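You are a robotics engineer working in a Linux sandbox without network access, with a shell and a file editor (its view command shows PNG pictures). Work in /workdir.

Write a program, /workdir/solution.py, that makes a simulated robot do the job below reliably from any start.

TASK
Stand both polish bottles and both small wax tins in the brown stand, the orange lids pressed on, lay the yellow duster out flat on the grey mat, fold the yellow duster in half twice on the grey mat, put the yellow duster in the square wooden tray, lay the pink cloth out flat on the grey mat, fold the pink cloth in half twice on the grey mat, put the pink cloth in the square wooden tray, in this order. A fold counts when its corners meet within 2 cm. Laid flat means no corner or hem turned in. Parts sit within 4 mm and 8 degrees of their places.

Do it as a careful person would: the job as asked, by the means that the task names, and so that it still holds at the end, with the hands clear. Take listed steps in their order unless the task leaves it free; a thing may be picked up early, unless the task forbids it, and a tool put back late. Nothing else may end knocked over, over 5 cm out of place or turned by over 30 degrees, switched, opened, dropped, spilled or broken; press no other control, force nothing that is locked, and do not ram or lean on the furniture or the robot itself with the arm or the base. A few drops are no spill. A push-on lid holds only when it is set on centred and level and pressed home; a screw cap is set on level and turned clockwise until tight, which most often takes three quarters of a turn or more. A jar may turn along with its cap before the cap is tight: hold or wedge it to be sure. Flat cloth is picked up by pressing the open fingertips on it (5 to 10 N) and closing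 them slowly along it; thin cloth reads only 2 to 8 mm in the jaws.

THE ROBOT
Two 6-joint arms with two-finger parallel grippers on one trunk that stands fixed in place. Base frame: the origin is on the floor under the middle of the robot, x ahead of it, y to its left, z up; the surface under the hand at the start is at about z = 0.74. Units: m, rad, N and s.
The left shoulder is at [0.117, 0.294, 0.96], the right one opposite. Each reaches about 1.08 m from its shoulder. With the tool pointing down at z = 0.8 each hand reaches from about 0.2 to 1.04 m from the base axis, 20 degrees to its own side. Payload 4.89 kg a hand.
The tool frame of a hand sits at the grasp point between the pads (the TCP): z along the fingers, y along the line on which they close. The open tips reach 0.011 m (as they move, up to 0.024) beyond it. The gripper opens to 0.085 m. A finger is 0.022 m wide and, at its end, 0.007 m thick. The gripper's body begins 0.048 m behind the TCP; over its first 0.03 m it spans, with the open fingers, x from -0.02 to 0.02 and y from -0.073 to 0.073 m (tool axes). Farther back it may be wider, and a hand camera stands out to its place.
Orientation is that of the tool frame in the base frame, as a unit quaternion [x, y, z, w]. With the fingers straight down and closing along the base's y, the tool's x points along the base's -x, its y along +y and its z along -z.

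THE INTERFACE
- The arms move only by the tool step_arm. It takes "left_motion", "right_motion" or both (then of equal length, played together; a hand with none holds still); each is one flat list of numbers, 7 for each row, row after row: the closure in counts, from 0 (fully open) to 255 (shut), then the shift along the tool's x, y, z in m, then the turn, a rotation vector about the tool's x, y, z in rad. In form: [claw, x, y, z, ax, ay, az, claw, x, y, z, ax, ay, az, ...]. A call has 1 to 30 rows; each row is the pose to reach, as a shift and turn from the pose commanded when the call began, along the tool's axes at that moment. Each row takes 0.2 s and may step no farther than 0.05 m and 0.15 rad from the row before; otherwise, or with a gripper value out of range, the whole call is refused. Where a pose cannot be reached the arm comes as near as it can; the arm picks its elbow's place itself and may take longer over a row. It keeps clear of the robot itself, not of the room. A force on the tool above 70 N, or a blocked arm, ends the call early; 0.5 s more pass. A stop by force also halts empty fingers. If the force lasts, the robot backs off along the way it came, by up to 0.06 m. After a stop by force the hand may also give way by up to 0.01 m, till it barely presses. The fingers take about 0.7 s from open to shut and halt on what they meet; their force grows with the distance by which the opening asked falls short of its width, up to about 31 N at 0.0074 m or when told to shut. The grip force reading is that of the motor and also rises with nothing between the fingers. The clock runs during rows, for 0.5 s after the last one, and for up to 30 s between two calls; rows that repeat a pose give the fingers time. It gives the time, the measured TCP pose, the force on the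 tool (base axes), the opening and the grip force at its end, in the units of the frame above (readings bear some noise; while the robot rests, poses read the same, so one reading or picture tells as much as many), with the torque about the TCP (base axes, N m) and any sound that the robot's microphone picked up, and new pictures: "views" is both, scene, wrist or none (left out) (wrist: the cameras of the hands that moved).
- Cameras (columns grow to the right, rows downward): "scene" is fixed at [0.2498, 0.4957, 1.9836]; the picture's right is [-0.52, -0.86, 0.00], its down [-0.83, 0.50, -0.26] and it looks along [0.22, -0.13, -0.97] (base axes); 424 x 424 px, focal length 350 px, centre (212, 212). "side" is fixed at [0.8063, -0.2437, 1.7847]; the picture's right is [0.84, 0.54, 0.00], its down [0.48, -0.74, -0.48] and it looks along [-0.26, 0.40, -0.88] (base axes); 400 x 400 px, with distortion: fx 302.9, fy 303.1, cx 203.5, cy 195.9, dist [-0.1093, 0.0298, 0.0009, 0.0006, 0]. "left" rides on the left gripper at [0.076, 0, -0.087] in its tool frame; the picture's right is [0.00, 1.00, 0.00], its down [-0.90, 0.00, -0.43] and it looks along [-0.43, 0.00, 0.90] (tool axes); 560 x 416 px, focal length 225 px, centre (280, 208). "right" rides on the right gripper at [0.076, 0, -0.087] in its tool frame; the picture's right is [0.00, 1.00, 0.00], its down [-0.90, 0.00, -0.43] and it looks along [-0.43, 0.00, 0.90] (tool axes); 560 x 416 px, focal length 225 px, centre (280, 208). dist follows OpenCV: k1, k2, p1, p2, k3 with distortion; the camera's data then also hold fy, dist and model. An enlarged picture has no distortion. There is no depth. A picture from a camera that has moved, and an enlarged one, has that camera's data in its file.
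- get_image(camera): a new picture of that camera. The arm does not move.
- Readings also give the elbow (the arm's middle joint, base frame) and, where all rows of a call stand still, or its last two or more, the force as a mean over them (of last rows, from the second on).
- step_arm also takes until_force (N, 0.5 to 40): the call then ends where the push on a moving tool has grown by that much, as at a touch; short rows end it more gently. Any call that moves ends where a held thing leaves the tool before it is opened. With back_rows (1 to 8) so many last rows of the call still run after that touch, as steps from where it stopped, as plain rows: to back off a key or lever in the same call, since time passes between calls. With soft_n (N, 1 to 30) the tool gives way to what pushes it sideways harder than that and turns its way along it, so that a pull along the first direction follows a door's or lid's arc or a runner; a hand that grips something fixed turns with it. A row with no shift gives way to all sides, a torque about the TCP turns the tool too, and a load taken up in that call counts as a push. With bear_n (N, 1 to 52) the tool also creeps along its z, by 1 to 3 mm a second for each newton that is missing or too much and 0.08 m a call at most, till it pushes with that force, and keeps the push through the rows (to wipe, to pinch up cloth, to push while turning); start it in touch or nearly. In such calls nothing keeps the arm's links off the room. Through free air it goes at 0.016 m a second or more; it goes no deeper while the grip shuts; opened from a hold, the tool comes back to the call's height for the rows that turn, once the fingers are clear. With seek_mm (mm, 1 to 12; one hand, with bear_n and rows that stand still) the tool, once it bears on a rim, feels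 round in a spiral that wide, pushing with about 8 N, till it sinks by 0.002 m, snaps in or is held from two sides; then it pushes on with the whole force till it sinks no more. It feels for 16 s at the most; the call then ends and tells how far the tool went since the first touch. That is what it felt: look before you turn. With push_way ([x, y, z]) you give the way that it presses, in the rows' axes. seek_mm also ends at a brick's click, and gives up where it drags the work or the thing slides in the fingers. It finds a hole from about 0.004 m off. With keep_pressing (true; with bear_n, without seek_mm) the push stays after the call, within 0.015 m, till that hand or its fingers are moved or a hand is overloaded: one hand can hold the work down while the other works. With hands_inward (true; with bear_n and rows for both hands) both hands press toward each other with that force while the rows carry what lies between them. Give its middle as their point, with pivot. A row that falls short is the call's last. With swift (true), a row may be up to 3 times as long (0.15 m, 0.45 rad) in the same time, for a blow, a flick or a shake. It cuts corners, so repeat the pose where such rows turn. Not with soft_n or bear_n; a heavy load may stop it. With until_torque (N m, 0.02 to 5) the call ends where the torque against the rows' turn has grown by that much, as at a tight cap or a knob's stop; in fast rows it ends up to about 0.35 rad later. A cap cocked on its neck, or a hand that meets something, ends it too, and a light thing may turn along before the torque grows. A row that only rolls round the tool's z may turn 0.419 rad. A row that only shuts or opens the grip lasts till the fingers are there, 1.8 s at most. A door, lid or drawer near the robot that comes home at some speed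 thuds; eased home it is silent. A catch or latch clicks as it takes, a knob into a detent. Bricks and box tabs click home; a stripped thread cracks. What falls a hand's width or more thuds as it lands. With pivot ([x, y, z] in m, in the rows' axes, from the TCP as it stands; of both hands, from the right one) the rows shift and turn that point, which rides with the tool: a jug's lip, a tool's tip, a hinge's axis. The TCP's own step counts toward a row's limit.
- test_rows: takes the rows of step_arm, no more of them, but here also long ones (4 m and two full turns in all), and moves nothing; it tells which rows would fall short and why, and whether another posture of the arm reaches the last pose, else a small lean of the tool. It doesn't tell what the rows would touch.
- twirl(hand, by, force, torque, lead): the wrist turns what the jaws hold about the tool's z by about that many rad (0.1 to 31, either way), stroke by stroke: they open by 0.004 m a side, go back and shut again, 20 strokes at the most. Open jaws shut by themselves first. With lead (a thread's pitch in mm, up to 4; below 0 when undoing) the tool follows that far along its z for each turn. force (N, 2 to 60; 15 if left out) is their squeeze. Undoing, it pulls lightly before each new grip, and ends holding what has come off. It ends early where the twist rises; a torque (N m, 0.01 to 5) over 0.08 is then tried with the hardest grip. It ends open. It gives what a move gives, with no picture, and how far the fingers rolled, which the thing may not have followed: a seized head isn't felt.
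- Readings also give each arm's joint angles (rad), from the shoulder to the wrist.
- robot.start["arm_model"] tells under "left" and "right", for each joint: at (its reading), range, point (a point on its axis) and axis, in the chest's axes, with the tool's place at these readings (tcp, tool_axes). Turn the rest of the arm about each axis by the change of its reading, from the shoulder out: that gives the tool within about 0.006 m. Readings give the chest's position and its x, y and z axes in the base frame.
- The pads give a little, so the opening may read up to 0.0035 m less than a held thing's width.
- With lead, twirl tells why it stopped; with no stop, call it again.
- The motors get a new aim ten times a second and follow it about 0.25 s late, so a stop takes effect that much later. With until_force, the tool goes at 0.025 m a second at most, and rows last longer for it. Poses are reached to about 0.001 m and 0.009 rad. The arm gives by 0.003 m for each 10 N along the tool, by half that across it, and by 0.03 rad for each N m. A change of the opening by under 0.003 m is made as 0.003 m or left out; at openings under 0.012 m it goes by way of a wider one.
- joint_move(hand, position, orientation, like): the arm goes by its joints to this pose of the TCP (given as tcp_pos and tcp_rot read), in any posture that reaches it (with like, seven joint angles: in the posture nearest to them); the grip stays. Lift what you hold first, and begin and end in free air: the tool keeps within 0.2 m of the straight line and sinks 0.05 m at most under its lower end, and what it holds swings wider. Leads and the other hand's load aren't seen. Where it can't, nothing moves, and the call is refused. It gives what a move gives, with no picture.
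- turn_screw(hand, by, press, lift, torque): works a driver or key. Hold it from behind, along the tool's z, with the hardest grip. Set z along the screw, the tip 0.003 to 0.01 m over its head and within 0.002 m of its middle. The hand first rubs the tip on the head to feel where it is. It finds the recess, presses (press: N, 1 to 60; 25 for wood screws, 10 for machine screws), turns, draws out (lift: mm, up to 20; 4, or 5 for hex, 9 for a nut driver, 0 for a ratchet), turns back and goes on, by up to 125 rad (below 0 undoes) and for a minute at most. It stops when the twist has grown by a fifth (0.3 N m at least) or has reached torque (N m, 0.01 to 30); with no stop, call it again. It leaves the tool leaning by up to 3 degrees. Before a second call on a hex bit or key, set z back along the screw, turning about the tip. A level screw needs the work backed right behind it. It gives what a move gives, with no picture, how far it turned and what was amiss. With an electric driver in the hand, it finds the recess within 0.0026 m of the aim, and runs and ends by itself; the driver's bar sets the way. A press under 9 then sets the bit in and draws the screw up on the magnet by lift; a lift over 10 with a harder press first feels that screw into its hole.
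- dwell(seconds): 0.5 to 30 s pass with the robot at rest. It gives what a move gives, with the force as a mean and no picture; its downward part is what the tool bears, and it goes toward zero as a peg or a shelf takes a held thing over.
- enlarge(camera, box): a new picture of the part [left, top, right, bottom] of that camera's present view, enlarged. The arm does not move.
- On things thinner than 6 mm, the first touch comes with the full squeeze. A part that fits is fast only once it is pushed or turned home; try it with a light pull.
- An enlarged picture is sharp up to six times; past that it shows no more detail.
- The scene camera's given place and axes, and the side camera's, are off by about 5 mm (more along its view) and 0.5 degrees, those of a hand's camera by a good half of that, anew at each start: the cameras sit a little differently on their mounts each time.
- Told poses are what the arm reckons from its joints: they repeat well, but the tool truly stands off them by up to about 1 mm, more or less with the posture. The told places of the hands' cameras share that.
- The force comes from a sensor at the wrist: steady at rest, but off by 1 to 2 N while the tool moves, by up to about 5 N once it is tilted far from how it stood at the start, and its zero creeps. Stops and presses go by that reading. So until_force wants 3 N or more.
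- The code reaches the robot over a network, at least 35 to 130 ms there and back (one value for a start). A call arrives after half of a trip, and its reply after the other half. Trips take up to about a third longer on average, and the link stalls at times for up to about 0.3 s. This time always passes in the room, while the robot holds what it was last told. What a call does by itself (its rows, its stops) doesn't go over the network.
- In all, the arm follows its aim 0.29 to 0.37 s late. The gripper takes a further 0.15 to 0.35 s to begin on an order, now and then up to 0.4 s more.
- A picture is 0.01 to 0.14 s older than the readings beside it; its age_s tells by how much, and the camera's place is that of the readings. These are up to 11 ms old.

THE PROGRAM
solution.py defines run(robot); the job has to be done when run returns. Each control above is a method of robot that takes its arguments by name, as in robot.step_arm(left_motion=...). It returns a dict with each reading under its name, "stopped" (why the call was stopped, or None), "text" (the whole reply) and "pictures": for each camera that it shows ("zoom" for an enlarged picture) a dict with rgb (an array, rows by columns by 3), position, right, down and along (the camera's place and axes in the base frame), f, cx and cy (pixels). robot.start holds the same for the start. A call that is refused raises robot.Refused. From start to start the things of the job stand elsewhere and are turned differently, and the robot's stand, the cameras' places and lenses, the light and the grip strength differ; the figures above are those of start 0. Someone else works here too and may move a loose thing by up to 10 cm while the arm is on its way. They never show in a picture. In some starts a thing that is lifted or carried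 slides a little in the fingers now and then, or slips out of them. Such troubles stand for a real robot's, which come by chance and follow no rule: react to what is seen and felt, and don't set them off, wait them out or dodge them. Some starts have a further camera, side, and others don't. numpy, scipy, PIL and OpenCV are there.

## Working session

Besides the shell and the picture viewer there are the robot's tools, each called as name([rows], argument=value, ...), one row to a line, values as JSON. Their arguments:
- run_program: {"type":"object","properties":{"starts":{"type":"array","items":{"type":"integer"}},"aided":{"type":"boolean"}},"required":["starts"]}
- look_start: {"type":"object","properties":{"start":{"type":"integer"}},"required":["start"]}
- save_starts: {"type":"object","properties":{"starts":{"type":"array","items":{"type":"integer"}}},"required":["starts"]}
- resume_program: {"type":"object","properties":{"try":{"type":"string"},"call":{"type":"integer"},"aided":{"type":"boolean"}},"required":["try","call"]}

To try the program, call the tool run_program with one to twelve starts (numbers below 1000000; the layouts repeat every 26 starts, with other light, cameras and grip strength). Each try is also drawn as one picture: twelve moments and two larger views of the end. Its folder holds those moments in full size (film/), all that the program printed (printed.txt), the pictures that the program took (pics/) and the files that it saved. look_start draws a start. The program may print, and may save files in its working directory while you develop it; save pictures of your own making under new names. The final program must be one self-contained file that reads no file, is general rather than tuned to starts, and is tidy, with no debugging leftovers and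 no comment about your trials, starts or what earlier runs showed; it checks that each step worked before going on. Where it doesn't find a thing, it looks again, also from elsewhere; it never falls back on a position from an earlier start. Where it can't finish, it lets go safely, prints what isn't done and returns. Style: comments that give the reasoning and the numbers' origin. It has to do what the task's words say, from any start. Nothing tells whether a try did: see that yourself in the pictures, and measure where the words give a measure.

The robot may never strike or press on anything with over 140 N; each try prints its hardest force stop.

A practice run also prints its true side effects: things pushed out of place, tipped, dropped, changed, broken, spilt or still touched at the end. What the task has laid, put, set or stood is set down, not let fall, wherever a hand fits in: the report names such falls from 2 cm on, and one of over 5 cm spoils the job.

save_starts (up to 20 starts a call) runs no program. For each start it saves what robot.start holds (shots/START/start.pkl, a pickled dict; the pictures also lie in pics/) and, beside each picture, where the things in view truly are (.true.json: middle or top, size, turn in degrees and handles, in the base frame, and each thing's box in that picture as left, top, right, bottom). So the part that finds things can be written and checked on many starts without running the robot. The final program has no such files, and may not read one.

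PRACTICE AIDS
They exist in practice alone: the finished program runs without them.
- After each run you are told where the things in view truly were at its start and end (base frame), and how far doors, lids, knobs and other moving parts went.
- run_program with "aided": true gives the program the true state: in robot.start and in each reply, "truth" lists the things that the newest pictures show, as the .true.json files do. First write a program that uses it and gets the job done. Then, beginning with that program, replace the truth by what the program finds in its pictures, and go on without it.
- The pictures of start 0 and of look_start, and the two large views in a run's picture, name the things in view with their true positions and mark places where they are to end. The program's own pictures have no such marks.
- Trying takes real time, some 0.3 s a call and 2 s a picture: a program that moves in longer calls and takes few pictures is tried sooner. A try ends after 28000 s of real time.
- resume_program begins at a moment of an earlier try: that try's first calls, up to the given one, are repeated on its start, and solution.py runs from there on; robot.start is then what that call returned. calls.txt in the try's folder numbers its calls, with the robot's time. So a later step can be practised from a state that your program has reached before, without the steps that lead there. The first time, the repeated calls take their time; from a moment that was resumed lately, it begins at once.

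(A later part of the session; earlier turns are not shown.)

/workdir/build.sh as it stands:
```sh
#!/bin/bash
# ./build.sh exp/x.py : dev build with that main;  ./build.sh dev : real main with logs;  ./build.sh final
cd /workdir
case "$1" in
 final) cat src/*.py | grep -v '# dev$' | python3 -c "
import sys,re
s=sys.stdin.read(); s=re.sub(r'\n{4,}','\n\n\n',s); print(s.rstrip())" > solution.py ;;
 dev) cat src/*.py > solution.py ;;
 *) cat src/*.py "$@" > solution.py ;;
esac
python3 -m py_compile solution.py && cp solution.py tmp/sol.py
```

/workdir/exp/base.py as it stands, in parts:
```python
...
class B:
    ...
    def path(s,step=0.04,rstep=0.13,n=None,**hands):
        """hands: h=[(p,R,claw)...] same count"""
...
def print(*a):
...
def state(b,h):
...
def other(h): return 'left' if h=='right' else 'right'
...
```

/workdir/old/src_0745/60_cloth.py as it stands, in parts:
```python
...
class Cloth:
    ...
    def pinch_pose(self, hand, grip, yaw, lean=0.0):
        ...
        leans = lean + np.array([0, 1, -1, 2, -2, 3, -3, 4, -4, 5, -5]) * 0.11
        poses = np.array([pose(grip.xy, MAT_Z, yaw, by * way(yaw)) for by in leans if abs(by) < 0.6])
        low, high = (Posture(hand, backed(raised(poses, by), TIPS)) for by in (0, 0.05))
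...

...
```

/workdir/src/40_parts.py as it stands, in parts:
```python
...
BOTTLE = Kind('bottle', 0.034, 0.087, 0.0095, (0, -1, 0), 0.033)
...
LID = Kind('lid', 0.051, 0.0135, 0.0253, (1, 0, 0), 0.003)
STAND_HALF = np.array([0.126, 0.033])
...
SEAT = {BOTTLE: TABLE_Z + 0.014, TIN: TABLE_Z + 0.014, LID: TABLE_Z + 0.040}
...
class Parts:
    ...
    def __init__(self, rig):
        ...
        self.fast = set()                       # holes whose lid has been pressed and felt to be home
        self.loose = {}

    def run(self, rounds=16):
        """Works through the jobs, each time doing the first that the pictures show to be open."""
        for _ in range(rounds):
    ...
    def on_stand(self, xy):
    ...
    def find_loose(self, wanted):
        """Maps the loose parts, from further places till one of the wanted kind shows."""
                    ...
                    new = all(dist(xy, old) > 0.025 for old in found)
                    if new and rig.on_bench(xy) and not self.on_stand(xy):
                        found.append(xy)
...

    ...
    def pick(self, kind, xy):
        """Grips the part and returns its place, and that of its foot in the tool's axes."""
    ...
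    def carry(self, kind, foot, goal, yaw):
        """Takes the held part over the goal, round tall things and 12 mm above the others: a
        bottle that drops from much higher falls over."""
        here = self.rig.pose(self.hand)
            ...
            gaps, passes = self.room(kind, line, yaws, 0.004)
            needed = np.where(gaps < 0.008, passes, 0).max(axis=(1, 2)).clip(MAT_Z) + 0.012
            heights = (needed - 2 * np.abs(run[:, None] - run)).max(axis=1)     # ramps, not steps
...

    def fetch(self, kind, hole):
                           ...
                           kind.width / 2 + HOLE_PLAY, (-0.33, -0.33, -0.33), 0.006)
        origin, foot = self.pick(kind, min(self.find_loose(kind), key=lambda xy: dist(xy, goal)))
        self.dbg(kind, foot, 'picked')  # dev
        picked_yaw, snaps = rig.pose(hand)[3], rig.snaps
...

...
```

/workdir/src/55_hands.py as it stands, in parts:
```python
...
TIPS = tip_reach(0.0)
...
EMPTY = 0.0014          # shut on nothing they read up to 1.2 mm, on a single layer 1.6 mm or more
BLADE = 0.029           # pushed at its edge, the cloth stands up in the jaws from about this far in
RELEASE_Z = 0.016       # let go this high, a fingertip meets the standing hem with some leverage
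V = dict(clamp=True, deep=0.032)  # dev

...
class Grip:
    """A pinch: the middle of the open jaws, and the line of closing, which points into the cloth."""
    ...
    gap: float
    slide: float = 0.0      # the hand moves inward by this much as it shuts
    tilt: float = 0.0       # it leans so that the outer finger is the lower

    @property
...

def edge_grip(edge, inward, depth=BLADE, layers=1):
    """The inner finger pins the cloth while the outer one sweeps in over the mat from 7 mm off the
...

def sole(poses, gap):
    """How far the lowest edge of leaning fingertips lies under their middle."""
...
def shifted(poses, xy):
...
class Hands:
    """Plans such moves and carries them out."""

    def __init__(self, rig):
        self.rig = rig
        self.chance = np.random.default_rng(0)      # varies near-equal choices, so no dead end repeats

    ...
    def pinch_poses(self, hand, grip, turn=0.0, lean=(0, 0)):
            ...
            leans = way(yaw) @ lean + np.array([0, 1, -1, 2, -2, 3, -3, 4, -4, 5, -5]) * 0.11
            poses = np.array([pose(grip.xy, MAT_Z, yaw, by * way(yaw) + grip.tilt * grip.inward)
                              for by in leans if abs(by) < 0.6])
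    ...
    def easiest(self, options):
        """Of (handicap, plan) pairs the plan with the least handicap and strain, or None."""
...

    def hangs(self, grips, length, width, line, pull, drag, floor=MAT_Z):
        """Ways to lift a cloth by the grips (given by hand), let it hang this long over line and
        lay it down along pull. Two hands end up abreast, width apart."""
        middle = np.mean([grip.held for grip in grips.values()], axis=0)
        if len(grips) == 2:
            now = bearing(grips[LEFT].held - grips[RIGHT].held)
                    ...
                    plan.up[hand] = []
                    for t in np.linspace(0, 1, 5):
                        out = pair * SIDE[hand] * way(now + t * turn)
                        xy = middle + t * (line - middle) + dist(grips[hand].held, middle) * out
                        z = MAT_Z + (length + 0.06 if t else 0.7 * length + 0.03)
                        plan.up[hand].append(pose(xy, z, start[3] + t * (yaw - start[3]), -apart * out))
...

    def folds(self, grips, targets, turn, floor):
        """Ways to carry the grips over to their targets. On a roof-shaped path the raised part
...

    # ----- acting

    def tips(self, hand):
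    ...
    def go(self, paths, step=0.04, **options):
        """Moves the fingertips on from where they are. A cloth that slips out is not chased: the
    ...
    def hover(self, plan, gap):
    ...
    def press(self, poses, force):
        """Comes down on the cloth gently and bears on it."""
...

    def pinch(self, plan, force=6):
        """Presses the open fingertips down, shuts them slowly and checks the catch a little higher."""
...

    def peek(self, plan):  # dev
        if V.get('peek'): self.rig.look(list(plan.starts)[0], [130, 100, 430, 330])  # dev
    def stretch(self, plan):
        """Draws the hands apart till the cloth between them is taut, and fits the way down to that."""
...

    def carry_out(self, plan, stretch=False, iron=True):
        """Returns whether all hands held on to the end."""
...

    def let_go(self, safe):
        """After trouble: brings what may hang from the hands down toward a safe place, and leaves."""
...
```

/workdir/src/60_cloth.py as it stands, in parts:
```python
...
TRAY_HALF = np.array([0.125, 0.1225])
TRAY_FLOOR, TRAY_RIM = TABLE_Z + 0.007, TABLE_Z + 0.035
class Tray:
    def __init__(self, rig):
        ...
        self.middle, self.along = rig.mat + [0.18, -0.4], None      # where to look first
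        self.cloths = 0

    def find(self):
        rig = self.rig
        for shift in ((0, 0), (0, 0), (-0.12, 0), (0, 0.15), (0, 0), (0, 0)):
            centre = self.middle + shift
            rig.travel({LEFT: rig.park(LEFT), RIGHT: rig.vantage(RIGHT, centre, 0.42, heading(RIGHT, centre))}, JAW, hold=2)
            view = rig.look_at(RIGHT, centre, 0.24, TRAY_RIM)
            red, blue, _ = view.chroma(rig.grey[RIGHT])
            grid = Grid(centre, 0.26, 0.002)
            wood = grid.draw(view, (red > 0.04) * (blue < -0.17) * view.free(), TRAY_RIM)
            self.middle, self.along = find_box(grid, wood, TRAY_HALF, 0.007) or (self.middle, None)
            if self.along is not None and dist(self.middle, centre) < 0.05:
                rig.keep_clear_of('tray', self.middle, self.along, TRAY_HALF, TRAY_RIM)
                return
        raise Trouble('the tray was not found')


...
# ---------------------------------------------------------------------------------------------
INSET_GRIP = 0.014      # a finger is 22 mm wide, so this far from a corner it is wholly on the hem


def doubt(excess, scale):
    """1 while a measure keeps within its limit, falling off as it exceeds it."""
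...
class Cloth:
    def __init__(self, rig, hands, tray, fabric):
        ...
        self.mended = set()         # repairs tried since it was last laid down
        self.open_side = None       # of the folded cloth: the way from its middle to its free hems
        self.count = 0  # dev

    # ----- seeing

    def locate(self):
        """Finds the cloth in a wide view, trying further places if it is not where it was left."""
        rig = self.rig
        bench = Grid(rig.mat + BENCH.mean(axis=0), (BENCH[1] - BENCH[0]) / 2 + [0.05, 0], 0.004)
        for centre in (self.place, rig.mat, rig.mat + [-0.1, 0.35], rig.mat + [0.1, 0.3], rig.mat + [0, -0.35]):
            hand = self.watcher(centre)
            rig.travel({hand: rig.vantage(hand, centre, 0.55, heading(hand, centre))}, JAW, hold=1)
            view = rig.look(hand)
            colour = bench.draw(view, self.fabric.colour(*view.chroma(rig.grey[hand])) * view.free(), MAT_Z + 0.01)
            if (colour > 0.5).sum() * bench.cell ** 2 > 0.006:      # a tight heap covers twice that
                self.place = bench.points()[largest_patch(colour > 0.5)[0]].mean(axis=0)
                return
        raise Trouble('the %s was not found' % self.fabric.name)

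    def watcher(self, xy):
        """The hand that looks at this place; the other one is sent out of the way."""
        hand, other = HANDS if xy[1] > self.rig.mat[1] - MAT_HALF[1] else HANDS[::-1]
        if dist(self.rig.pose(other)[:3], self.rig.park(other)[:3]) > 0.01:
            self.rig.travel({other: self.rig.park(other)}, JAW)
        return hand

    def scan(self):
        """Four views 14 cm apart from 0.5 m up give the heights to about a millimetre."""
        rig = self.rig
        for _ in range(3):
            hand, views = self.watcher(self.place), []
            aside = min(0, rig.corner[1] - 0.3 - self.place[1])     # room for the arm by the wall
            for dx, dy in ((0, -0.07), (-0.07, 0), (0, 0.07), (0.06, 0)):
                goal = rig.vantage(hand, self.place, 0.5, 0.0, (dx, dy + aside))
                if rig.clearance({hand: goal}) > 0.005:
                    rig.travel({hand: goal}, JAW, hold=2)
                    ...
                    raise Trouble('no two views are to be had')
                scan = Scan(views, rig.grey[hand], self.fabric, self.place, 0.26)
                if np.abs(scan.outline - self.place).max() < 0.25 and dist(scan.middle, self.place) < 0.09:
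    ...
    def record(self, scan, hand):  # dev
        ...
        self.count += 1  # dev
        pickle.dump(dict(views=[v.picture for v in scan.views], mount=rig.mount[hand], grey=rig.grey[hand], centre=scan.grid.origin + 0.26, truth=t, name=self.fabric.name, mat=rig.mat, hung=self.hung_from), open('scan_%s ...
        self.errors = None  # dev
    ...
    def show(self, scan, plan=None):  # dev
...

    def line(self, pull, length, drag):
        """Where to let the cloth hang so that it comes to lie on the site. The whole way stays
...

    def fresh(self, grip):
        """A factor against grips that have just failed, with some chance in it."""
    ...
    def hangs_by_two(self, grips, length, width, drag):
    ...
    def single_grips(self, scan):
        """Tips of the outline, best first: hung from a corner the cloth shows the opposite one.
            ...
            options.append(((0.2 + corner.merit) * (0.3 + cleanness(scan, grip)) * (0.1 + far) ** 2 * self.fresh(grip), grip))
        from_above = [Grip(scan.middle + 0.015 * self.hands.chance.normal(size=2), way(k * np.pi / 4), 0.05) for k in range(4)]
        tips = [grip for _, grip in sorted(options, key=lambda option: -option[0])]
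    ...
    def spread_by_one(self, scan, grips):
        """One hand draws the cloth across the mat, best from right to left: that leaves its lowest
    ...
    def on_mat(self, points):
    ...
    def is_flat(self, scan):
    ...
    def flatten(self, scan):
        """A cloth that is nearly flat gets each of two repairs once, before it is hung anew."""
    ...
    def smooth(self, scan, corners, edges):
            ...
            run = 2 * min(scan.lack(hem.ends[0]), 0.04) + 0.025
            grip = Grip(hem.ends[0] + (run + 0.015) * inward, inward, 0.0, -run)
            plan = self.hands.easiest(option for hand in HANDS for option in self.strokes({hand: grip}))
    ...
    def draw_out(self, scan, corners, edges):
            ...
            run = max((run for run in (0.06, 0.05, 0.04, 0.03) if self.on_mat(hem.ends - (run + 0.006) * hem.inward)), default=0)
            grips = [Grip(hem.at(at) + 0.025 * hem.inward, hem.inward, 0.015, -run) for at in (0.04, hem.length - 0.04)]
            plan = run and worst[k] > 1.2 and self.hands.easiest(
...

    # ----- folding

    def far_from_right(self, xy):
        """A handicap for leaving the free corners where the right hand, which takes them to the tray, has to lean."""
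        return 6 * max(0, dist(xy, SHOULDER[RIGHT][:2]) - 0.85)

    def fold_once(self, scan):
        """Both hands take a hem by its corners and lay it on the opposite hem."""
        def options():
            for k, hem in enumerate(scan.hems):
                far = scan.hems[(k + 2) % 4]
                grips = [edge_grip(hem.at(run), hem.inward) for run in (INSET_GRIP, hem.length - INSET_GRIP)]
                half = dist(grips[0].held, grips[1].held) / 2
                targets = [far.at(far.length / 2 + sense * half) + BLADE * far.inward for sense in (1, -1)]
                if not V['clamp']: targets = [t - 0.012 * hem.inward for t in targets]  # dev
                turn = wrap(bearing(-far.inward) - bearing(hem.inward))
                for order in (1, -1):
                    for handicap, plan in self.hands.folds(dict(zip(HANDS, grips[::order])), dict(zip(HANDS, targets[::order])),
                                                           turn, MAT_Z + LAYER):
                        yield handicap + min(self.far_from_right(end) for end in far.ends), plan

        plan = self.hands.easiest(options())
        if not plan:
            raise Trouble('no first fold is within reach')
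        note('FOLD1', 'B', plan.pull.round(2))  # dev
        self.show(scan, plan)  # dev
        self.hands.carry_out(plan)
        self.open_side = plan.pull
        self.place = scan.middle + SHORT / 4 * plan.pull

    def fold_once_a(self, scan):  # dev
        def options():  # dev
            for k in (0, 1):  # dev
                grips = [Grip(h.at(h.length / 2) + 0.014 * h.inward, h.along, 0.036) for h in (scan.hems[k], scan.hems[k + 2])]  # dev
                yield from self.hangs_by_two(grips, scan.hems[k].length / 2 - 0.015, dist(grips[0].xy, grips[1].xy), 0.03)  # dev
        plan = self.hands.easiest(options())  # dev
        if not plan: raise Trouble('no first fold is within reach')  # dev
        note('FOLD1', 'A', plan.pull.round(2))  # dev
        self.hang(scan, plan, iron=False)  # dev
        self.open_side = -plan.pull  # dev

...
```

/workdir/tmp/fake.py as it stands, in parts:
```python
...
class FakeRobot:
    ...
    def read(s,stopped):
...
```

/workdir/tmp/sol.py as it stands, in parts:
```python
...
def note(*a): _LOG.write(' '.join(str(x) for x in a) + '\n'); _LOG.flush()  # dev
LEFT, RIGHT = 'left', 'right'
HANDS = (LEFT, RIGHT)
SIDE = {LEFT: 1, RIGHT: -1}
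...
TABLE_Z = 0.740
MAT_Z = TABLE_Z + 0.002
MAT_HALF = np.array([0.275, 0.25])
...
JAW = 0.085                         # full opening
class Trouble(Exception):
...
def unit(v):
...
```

```bash
cd /workdir; cp -r src old/src_1000; python3 - <<'E'
s=open('src/40_parts.py').read()
s=s.replace("""    def __init__(self, rig):
        self.rig = rig
        self.grey = rig.grey[self.hand]""","""    def __init__(self, rig, tray):
        self.rig, self.tray = rig, tray
        self.grey = rig.grey[self.hand]""")
s=s.replace("""        self.loose = {}

    def run(self, rounds=16):""","""        self.loose = {}
        self.tried = []                         # places where a part was last gone for

    def run(self, rounds=24):""")
s=s.replace("""                    if new and rig.on_bench(xy) and not self.on_stand(xy):""","""                    # The tray's wood has the colour of the wax, and its corners pass for discs.
                    if new and rig.on_bench(xy) and not self.on_stand(xy) and not self.tray.holds(xy, -0.01):""")
s=s.replace("""        origin, foot = self.pick(kind, min(self.find_loose(kind), key=lambda xy: dist(xy, goal)))
""","""        self.tried.append(min(self.find_loose(kind),
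                              key=lambda xy: dist(xy, goal) + sum(dist(xy, old) < 0.01 for old in self.tried)))
        origin, foot = self.pick(kind, self.tried[-1])
""")
s=s.replace('''        """Takes the held part over the goal, round tall things and 12 mm above the others: a
        bottle that drops from much higher falls over."""''','''        """Takes the held part over the goal, round tall things. It keeps 14 mm above the bench, as a
        bottle that drops from much higher falls over, and 22 mm above things, in case it slides."""''')
s=s.replace("needed = np.where(gaps < 0.008, passes, 0).max(axis=(1, 2)).clip(MAT_Z) + 0.012","needed = np.where(gaps < 0.008, passes + 0.022, TABLE_Z + 0.014).max(axis=(1, 2))")
open('src/40_parts.py','w').write(s)

s=open('src/55_hands.py').read()
a=s.index("    def folds(self"); b=s.index("    # ----- acting")
s=s[:a]+s[b:]
s=s.replace("def hangs(self, grips, length, width, line, pull, drag, floor=MAT_Z):","def hangs(self, grips, length, width, line, pull, drag, floor=MAT_Z, via=None):")
s=s.replace("""        lay it down along pull. Two hands end up abreast, width apart.\"\"\"
        middle = np.mean([grip.held for grip in grips.values()], axis=0)
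""","""        lay it down along pull. Two hands end up abreast, width apart. The way bends toward via.\"\"\"
        middle = np.mean([grip.held for grip in grips.values()], axis=0)
        via = (middle + line) / 2 if via is None else via
""")
s=s.replace("""                    for t in np.linspace(0, 1, 5):
                        out = pair * SIDE[hand] * way(now + t * turn)
                        xy = middle + t * (line - middle) + dist(grips[hand].held, middle) * out
                        z = MAT_Z + (length + 0.06 if t else 0.7 * length + 0.03)""","""                    for t in np.linspace(0, 1, 7):
                        out = pair * SIDE[hand] * way(now + t * turn)
                        xy = (1 - t) ** 2 * middle + 2 * t * (1 - t) * via + t ** 2 * line + dist(grips[hand].held, middle) * out
                        z = floor + (length + 0.06 if t else 0.7 * length + 0.03)""")
s=s.replace('''    slide: float = 0.0      # the hand moves inward by this much as it shuts
    tilt: float = 0.0       # it leans so that the outer finger is the lower
''','''    force: float = 6.0      # with which the fingertips bear down
    slide: float = 0.0      # the hand moves inward by this much as it shuts
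''')
a=s.index("def edge_grip"); b=s.index("def sole")
s=s[:a]+'''def edge_grip(edge, inward, depth=BLADE):
    """One finger comes down on the cloth and the other on the mat, 7 mm off the edge."""
    gap = depth + 0.007
    return Grip(edge + (depth - gap / 2) * inward, inward, gap)


'''+s[b:]
s=s.replace("by * way(yaw) + grip.tilt * grip.inward)","by * way(yaw))")
s=s.replace("V = dict(clamp=True, deep=0.032)  # dev","V = dict()  # dev")
a=s.index("    def pinch(self"); b=s.index("    def peek")
s=s[:a]+'''    def pinch(self, plan):
        """Presses the open fingertips down, shuts them slowly and checks the catch a little higher."""
        rig, grip = self.rig, next(iter(plan.grips.values()))
        self.hover(plan, grip.gap)
        self.press(plan.starts, grip.force)
        note('  bear', rig.state['time'], [(float(self.tips(h)[2].round(4)), float(rig.force(h)[2])) for h in plan.starts])  # dev
        rig.move({hand: [np.r_[rig.pose(hand), share * grip.gap] for share in (0.6, 0.25, 0)] for hand in plan.starts},
                 bear_n=grip.force)
        note('  shut', rig.state['time'], [(float(self.tips(h)[2].round(4)), float(rig.force(h)[2]), rig.gap(h)) for h, g in plan.grips.items()])  # dev
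        self.go({hand: [raised(self.tips(hand), z) for z in (0.004, 0.008, 0.012, 0.025)] for hand in plan.starts})
        note('  lifted', rig.state['time'], [(rig.gap(h), rig.state[h + '_grip_force']) for h in plan.starts])  # dev
        self.peek(plan)  # dev
        if any(rig.gap(hand) < EMPTY for hand in plan.starts):
            self.go({hand: at_height(self.tips(hand), MAT_Z + RELEASE_Z) for hand in plan.starts})
            raise Trouble('a pinch caught nothing')

'''+s[b:]
a=s.index("    def carry_out"); b=s.index("    def let_go")
s=s[:a]+'''    def lay_down(self, plan, iron=False):
        """Lays the hanging cloth down and leaves it."""
        rig, hands = self.rig, list(plan.starts)
        self.go(plan.down, 0.03)
        note('  laid', rig.state['time'], [rig.gap(h) for h in hands])  # dev
        self.peek(plan)  # dev
        gap = max(grip.gap for grip in plan.grips.values())
        rig.set_gap(hands, gap, despite_loss=True)
        if iron:
            # The hem keeps the bend that it had in the jaws; the rear finger lays it over and presses it.
            strokes = ((0, RELEASE_Z - 0.003), (0.010, 0.008), (0.015, 0.004), (0.015, -0.006))
            self.go({hand: [at_height(shifted(self.tips(hand), (gap / 2 + run) * plan.pull), plan.floor + z)
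                            for run, z in strokes] for hand in hands}, 0.005, until_force=4)
        rig.withdraw(hands, 0.09)

'''+s[b:]
open('src/55_hands.py','w').write(s)

s=open('src/60_cloth.py').read()
s=s.replace("""        self.cloths = 0

    def find(self):
        rig = self.rig
        for shift in ((0, 0), (0, 0), (-0.12, 0), (0, 0.15), (0, 0), (0, 0)):
            centre = self.middle + shift
            rig.travel({LEFT: rig.park(LEFT), RIGHT: rig.vantage(RIGHT, centre, 0.42, heading(RIGHT, centre))}, JAW, hold=2)
            view = rig.look_at(RIGHT, centre, 0.24, TRAY_RIM)
            red, blue, _ = view.chroma(rig.grey[RIGHT])
            grid = Grid(centre, 0.26, 0.002)
            wood = grid.draw(view, (red > 0.04) * (blue < -0.17) * view.free(), TRAY_RIM)
            self.middle, self.along = find_box(grid, wood, TRAY_HALF, 0.007) or (self.middle, None)
            if self.along is not None and dist(self.middle, centre) < 0.05:
                rig.keep_clear_of('tray', self.middle, self.along, TRAY_HALF, TRAY_RIM)
                return
        raise Trouble('the tray was not found')
""","""        self.level = TRAY_FLOOR     # on which the next cloth comes to lie

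    def find(self):
        rig = self.rig
        for shift in ((0, 0), (0, 0), (-0.12, 0), (0, 0.15), (0, 0), (0, 0)):
            centre = self.middle + shift
            rig.travel({LEFT: rig.park(LEFT), RIGHT: rig.vantage(RIGHT, centre, 0.42, heading(RIGHT, centre))}, JAW, hold=2)
            if self.seen_in(rig.look_at(RIGHT, centre, 0.24, TRAY_RIM), centre) and dist(self.middle, centre) < 0.05:
                return
        raise Trouble('the tray was not found')

    def seen_in(self, view, near):
        \"\"\"Takes the tray's place from its wooden rim in a view of the right hand, if it shows.\"\"\"
        red, blue, _ = view.chroma(self.rig.grey[RIGHT])
        grid = Grid(near, 0.26, 0.002)
        found = find_box(grid, grid.draw(view, (red > 0.04) * (blue < -0.17) * view.free(), TRAY_RIM), TRAY_HALF, 0.007)
        if found:
            self.middle, self.along = found
            self.rig.keep_clear_of('tray', self.middle, self.along, TRAY_HALF, TRAY_RIM)
        return bool(found)

    def holds(self, points, margin=0.0):
        \"\"\"Whether all points lie within the tray's outer edge by the margin.\"\"\"
        local = (np.asarray(points) - self.middle) @ np.array([self.along, across(self.along)]).T
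        return bool(np.all(np.abs(local) < TRAY_HALF - margin))
""")
s=s.replace("""        self.open_side = None       # of the folded cloth: the way from its middle to its free hems
        self.count = 0  # dev
""","""        self.open_side = None       # of the folded cloth: the way from its middle to its free hems
        self.ridge_side = None      # the way from its middle to its last fold
        self.stage = HEAP
        self.count = 0  # dev

    def run(self, rounds=60):
        \"\"\"Each round looks at the cloth and takes it a stage on, or back to the start if it lies badly.\"\"\"
        self.locate()
        for _ in range(rounds):
            if time.time() - _T0 > V['limit']: break  # dev
            try:
                scan = self.scan()
                in_tray = self.tray.holds(scan.middle)
                V['peek'] = scan.area > 0.8 * SHORT * LONG or self.stage > HEAP  # dev
                if self.stage >= STRIP and self.is_packet(scan) and (in_tray or self.on_mat(scan.outline)):
                    if self.stage == PACKET and self.tray.holds(scan.outline):
                        return
                    self.stage = PACKET
                    self.stow(scan)
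                elif self.stage >= FLAT and self.is_strip(scan):
                    self.stage = STRIP
                    self.fold_again(scan)
                elif self.is_flat(scan):
                    self.stage = FLAT
                    self.fold_once(scan)
                elif self.stage > HEAP:
                    self.stage = HEAP
                    self.unfold(scan)
                else:
                    self.flatten(scan)
            except Trouble as trouble:
                note('TROUBLE', trouble)  # dev
                self.hands.let_go(self.site)
        raise Trouble('the %s is %s' % (self.fabric.name, STAGES[self.stage]))
""")
s=s.replace("""INSET_GRIP = 0.014 ""","""HEAP, FLAT, STRIP, PACKET = range(4)
STAGES = ('not laid flat', 'not folded', 'folded only once', 'not in the tray')
INSET_GRIP = 0.014 """)
s=s.replace("scan = Scan(views, rig.grey[hand], self.fabric, self.place, 0.26)","floor = TRAY_FLOOR if self.tray.holds(self.place) else MAT_Z\n                scan = Scan(views, rig.grey[hand], self.fabric, self.place, 0.26, floor)")
s=s.replace("mat=rig.mat, hung=self.hung_from)","mat=rig.mat, hung=self.hung_from, stage=self.stage, open_side=self.open_side, ridge_side=self.ridge_side, floor=TRAY_FLOOR if self.tray.holds(self.place) else MAT_Z)")
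a=s.index("    def line(self"); b=s.index("    def fresh")
s=s[:a]+'''    def line(self, pull, length, drag, site=None):
        """Where to let the cloth hang so that it comes to lie on the site. The whole way stays
        over the mat, so that a cloth that slips out falls neither off the bench nor on the stand."""
        run = length + drag
        slack = np.maximum(MAT_HALF - [0.05, 0.04] - run / 2 * np.abs(pull), 0)
        middle = (self.site if site is None else site) - (drag + BLADE) / 2 * pull
        return np.clip(middle, self.rig.mat - slack, self.rig.mat + slack) - run / 2 * pull

    def hang(self, scan, plan, stretch=False, iron=True):
        self.show(scan, plan)  # dev
        self.missed += [grip.xy for grip in plan.grips.values()]
        self.hands.pinch(plan)
        self.missed, self.mended = [], set()
        self.hands.go(plan.up, 0.035)
        if stretch:
            self.hands.stretch(plan)
        self.hands.lay_down(plan, iron)
        self.hung_from = np.mean([path[-1][:2] for path in plan.down.values()], axis=0)
        self.place = (self.hung_from + np.mean([path[0][:2] for path in plan.down.values()], axis=0)) / 2 + 0.02 * plan.pull

'''+s[b:]
s=s.replace("Grip(hem.ends[0] + (run + 0.015) * inward, inward, 0.0, -run)","Grip(hem.ends[0] + (run + 0.015) * inward, inward, 0.0, slide=-run)")
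s=s.replace("hem.inward, 0.015, -run) for at","hem.inward, 0.015, slide=-run) for at")
s=s.replace("way(k * np.pi / 4), 0.05) for k in range(4)]","way(k * np.pi / 4), 0.05, 9) for k in range(4)]")
a=s.index("    # ----- folding")
s=s[:a]+'''    # ----- folding

    def side(self, scan, outward):
        """The index of the side that faces this way."""
        return int(np.argmin([hem.inward @ outward for hem in scan.hems]))

    def is_strip(self, scan):
        if self.errors: return 0.038 < scan.area < 0.053 and self.errors[0] < 0.02 and self.errors[1] > 0.25 and self.on_mat(scan.outline)  # dev
        return 0.038 < scan.area < 0.053 and self.on_mat(scan.outline)

    def is_packet(self, scan):
        if self.errors: return 0.017 < scan.area < 0.028 and self.errors[1] < 0.03  # dev
        return 0.017 < scan.area < 0.028

    def fold_once(self, scan):
        """Both hands pinch up the middle line, so that the halves hang level, and lay them down.

        The half that leads comes to lie below. A corner of it that curls up would be turned under.
        """
        bias, drag = 0.003, 0.07
        bias, drag = float(self.hands.chance.choice([0, 0.004])), float(self.hands.chance.choice([0.05, 0.09]))  # dev

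        def options():
            for k, hem in enumerate(scan.hems):
                sides = scan.hems[k - 1], scan.hems[(k + 1) % 4]
                grips = [Grip(side.at(side.length / 2) + INSET_GRIP * side.inward + bias * hem.inward, side.along, TUCK)
                         for side in sides]
                curl = max(scan.peak(end, 0.03) for end in hem.ends)
                length = (sides[0].length + sides[1].length) / 4 - 0.012
                for handicap, plan in self.hangs_by_two(grips, length, dist(grips[0].xy, grips[1].xy), drag):
                    if way(bearing(plan.pull) - plan.turn) @ hem.inward < 0:
                        yield handicap + 25 * curl, plan

        plan = self.hands.easiest(options())
        if not plan:
            raise Trouble('no first fold is within reach')
        note('FOLD1', bias, drag, plan.pull.round(2), round(plan.turn, 2), [q[4:].round(2) for q in plan.starts.values()])  # dev
        self.hang(scan, plan, iron=False)
        self.open_side = -plan.pull

    def fold_again(self, scan):
        """One hand pinches up the middle of the first fold, the only place that holds both layers.

        The halves of the strip fall together, and are laid down near the right arm.
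        """
        closed = scan.hems[self.side(scan, -self.open_side)]
        inset, gap, length, drag = 0.016, TUCK, 0.16, 0.07
        inset, gap, drag = float(self.hands.chance.choice([0.012, 0.022])), float(self.hands.chance.choice([0.036, 0.044])), float(self.hands.chance.choice([0.05, 0.09]))  # dev
        grip = Grip(closed.at(closed.length / 2) + inset * closed.inward, closed.along, gap)
        site = np.clip([0.55, -0.05], self.rig.mat - MAT_HALF + 0.13, self.rig.mat + MAT_HALF - 0.13)

        def options():
            for hand, pull in itertools.product(HANDS, way(np.arange(4) * np.pi / 2).T):
                aside = way(bearing(closed.inward) + wrap(bearing(pull) - bearing(closed.along), np.pi))
                line = self.line(pull, length, drag, site - 0.04 * aside)
                for handicap, plan in self.hands.hangs({hand: grip}, length, 0, line, pull, drag):
                    # The right hand has to reach the second fold, which ends up under this hand.
                    yield handicap + 5 * max(0, dist(plan.down[hand][-1][:2] + 0.06 * aside, SHOULDER[RIGHT][:2]) - 0.87), plan

        plan = self.hands.easiest(options())
        if not plan:
            raise Trouble('no second fold is within reach')
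        note('FOLD2', inset, gap, drag, plan.pull.round(2), round(plan.turn, 2), list(plan.starts), [q[4:].round(2) for q in plan.starts.values()])  # dev
        self.hang(scan, plan, iron=False)
        # Hanging from one end of the second fold, the cloth droops by 20 degrees or so.
        aside = way(bearing(closed.inward) + plan.turn)
        self.ridge_side, self.open_side = unit(plan.pull + 0.4 * aside), unit(0.4 * aside - plan.pull)
        self.place = self.hung_from - 0.08 * plan.pull + 0.04 * aside

    def stow(self, scan):
        """The right hand takes the second fold by its middle, which holds all four layers and
        lets them hang square, and lays the cloth in the tray."""
        rig, tray = self.rig, self.tray
        tray.find()
        ridge = scan.hems[self.side(scan, self.ridge_side)]
        grip = Grip(ridge.at(ridge.length / 2) + 0.013 * ridge.inward, ridge.inward, 0.042)
        length = ((scan.outline - ridge.middle) @ ridge.inward).max() - 0.015
        # The hems come down 15 mm inside one wall, and the open fingers end 8 mm short of the other.
        start, end = -0.100, 0.080
        rig.boxes.pop('tray')
        try:
            plan = self.hands.easiest(
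                option for pull in way(bearing(tray.along) + np.arange(4) * np.pi / 2).T
                for option in self.hands.hangs({RIGHT: grip}, length, 0, tray.middle + start * pull, pull,
                                               end - start - length, tray.level, np.array([tray.middle[0], grip.xy[1]])))
            if not plan:
                raise Trouble('the way to the tray is out of reach')
            note('STOW', plan.pull.round(2), round(plan.turn, 2), 'flip' if way(bearing(grip.inward) + plan.turn) @ plan.pull > 0 else 'plain', round(length, 3), plan.starts[RIGHT][4:].round(2), within_reach(RIGHT, plan.down[RIGHT], TIPS)[[0, -1], 4:].round(2).tolist())  # dev
            self.show(scan, plan)  # dev
            self.hands.pinch(plan)
            self.hands.go(plan.up, 0.03)
            # Someone may have moved the tray meanwhile.
            before = tray.middle
            view = rig.look(RIGHT)
            pickle.dump((view.picture, rig.mount[RIGHT], rig.grey[RIGHT], tray.middle, tray.along, [t for t in rig.truth or [] if 'tray' in t['name']]), open('over_%s%02d.pkl' % (self.fabric.name[0], self.count), 'wb'))  # dev
            if tray.seen_in(view, before) and dist(tray.middle, before) > 0.02:
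                note('TRAYMOVED', tray.middle - before)  # dev
                plan.down[RIGHT] = shifted(plan.down[RIGHT], tray.middle - before)
                self.hands.go({RIGHT: shifted(self.hands.tips(RIGHT), tray.middle - before)})
            self.hands.lay_down(plan)
        finally:
            rig.keep_clear_of('tray', tray.middle, tray.along, TRAY_HALF, TRAY_RIM)
        self.ridge_side, self.open_side = plan.pull, -plan.pull
        self.place = self.hung_from = tray.middle

    def unfold(self, scan):
        """Takes up the top layer alone, by pinches from above near its free corners."""
        free = scan.hems[self.side(scan, self.open_side)]
        grips = [Grip(free.at(run) + 0.02 * free.inward, free.along, 0.044, 9) for run in (0.035, free.length - 0.035)]
        note('UNFOLD', round(free.length, 3))  # dev
        if self.tray.holds(scan.middle): raise Spoiled  # dev
        plan = free.length > 0.25 and self.hands.easiest(
            self.hangs_by_two(grips, LONG - BLADE, dist(grips[0].xy, grips[1].xy), 0.05))
        if plan:
            self.hang(scan, plan)
        else:
            self.spread_by_one(scan, sorted(grips, key=lambda grip: scan.peak(grip.xy, 0.02)) + self.single_grips(scan))
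'''
s=s.replace("""def doubt(excess, scale):""","""TUCK = 0.036            # jaws this wide raise a pleat some 15 mm high
class Spoiled(Exception): pass  # dev


def doubt(excess, scale):""").replace("wholly on the hem\n\n\nTUCK","wholly on the hem\nTUCK")
open('src/60_cloth.py','w').write(s)
E
cat > src/90_run.py <<'E'


def run(robot):
    rig = Rig(robot)
    hands = Hands(rig)
    V.update(limit=V.get('limit', 4000))  # dev
    hands.chance = np.random.default_rng(int(robot.start['pictures']['scene']['position'][0] * 1e5))  # dev
    try:
        rig.survey()
        pickle.dump((rig.mount, rig.grey, rig.mat), open('rig.pkl', 'wb'))  # dev
        tray = Tray(rig)
        tray.find()
        parts = Parts(rig, tray)
        try:
            parts.run()
        except Trouble as trouble:
            print('Not done:', trouble)
            note('PARTSFAILED', trouble)  # dev
        note('parts done', rig.state['time'], time.time() - _T0)  # dev
        along = way(np.pi / 2) if parts.along is None else parts.along
        rig.keep_clear_of('stand', parts.stand, along, STAND_HALF, SEAT[LID] + LID.height)
        rig.keep_clear_of('bottles', parts.stand - 0.07 * along, along, (0.05, 0.02), SEAT[BOTTLE] + BOTTLE.height)
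        for fabric in (YELLOW, PINK):
            note('CLOTH', fabric.name)  # dev
            with suppress(Spoiled):  # dev
                Cloth(rig, hands, tray, fabric).run()
                note('DONE')  # dev
            tray.level = TRAY_FLOOR + 0.014
    except Trouble as trouble:
        print('Not done:', trouble)
        note('FAILED', trouble)  # dev
    note('end', rig.state['time'], time.time() - _T0)  # dev
E
./build.sh dev; cat tmp/fake.py | head -120; cat tmp/t21.py
```

```text
import sys,pickle,time,glob; sys.path.insert(0,'tmp')
from sol import *
import sol
from summ import things
class FakeRobot:
    class Refused(Exception): pass
    def __init__(s):
        s.p={LEFT:np.array([0.45,0.5,1.05]),RIGHT:np.array([0.5,-0.3,1.05])}
        s.R={h:DOWN.copy() for h in HANDS}; s.yaw={h:0.0 for h in HANDS}; s.g={h:JAW for h in HANDS}; s.t=0; s.calls=0; s.trace=[]
        s.start=s.read(None)
    def read(s,stopped):
        d=dict(time=round(s.t,1),text='',stopped=stopped)
        for h in HANDS:
            d[h+'_tcp_pos']=list(s.p[h]); d[h+'_tcp_rot']=list(Rotation.from_matrix(s.R[h]).as_quat())
            d[h+'_wrist_force']=[0,0,0]; d[h+'_finger_gap']=max(s.g[h],0.002); d[h+'_grip_force']=0
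            d[h+'_joint angles']=[0]*6+[SIDE[h]*(s.yaw[h]-heading(h,s.p[h]))]
        return d
    def step_arm(s,left_motion=None,right_motion=None,until_force=None,bear_n=None,**o):
        m={h:np.reshape(x,(-1,7)) for h,x in ((LEFT,left_motion),(RIGHT,right_motion)) if x is not None}
        n={len(x) for x in m.values()}; assert len(n)==1 and max(n)<=30
        p0={h:s.p[h].copy() for h in m}; R0={h:s.R[h].copy() for h in m}
        s.calls+=1; s.t+=0.6
        for i in range(max(n)):
            s.t+=0.2
            for h,rows in m.items():
                p=p0[h]+R0[h]@rows[i,1:4]; R=R0[h]@Rotation.from_rotvec(rows[i,4:]).as_matrix()
                if dist(p,s.p[h])>0.05 or Rotation.from_matrix(R@s.R[h].T).magnitude()>0.15: raise s.Refused('step too long %s %s'%(dist(p,s.p[h]),Rotation.from_matrix(R@s.R[h].T).magnitude()))
                s.yaw[h]+=wrap(bearing(-R[:2,0])-s.yaw[h]); s.p[h]=p; s.R[h]=R; s.g[h]=JAW*(1-rows[i,0]/255)
                s.trace.append((h,p.copy(),s.yaw[h],s.g[h]))
            if until_force and any((s.p[h]+s.R[h][:,2]*tip_reach(s.g[h]))[2]<MAT_Z+0.002 for h in m): return s.read('the force has changed by as much as was asked')
        return s.read(None)
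def load(f,shift=None):
    d=pickle.load(open(f'runs/{f}.pkl','rb')); fab=YELLOW if d['name'][0]=='y' else PINK
    views=[dict(p) for p in d['views']]; c=np.array(d['centre'])
    if shift is not None:
        for p in views: p['position']=np.array(p['position'])+np.r_[shift,0]
        c=c+shift
    return Scan([View(p,d['mount']) for p in views],d['grey'],fab,c,0.26),d
def matof(s): return np.array([k[1] for k in things(s) if k[0]=='grey mat'][0][:2])
def rig_for(mat):
    rig=Rig(FakeRobot()); rig.mat=mat; rig.corner=mat+WALLS
    st=mat+[-0.015,-0.411]
    rig.keep_clear_of('stand', st, way(np.pi / 2), STAND_HALF, SEAT[LID] + LID.height)
    rig.keep_clear_of('bottles', st + [0, -0.07], way(np.pi / 2), (0.05, 0.02), SEAT[BOTTLE] + BOTTLE.height)
    rig.keep_clear_of('tray', mat+[0.18,-0.415], way(np.pi/2), TRAY_HALF, TRAY_RIM)
    rig.robot.p={h:rig.park(h)[:3] for h in HANDS}; rig.robot.R={h:frames(rig.park(h))[0] for h in HANDS}; rig.robot.yaw={h:rig.park(h)[3] for h in HANDS}
    rig.state=rig.robot.read(None)
    return rig
sol.note=lambda *a: print(*a) if not str(a[0]).startswith(('  bear','  shut','  lifted','  laid','  ironed','  stretch','  !!','  plans')) else None
Cloth.show=lambda *a: None
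def synth(centre,a,b,yaw=0.0):
    sc=Scan.__new__(Scan); sc.grid=g=Grid(centre,0.26,0.001)
    d=g.points()-centre
    sc.mask,contour=largest_patch((np.abs(d@way(yaw))<a/2)&(np.abs(d@across(way(yaw)))<b/2))
    sc.height=np.where(sc.mask,0.0015,0).astype(np.float32); sc.trust=np.ones(sc.mask.shape); sc.area=a*b; sc.middle=np.array(centre)
    sc.trace(contour); sc.corners=sc.find_corners(); return sc
from fake import *
import traceback
out=[]
sol.note=lambda *a: out.append(' '.join(map(str,a))) if not str(a[0]).startswith(('  bear','  shut','  lifted','  laid','  ironed','  stretch','  !!')) else None
for s in map(int,sys.argv[1:]):
    mat=matof(s); print('==',s,mat)
    for f1,f2,st in (('B','c','k'),('A','d','m')):
        V.update(fold1=f1,fold2=f2,stow=st,clamp=True,deep=0.035)
        rig=rig_for(mat); c=Cloth(rig,Hands(rig),None,PINK); out.clear(); T=time.time()
        try:
            sc=synth(c.site,0.292,0.313,0.05)
            assert c.is_flat(sc)
            if f1=='B': c.spread(sc)
            (c.fold_once if f1=='B' else c.fold_once_a)(sc)
            y=bearing(c.open_side); sc=synth(c.place,0.148,0.30,y)
            c.fold_again(sc)
            sc=synth(c.place,0.148,0.15,y)
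            c.stow(sc,mat+[0.18,-0.415],way(np.pi/2),TRAY_FLOOR)
        except Trouble as e: out.append('TROUBLE %s'%e)
        except Exception: traceback.print_exc()
        print('  ',' | '.join(x.strip() for x in out),'%.1fs'%(time.time()-T))
```

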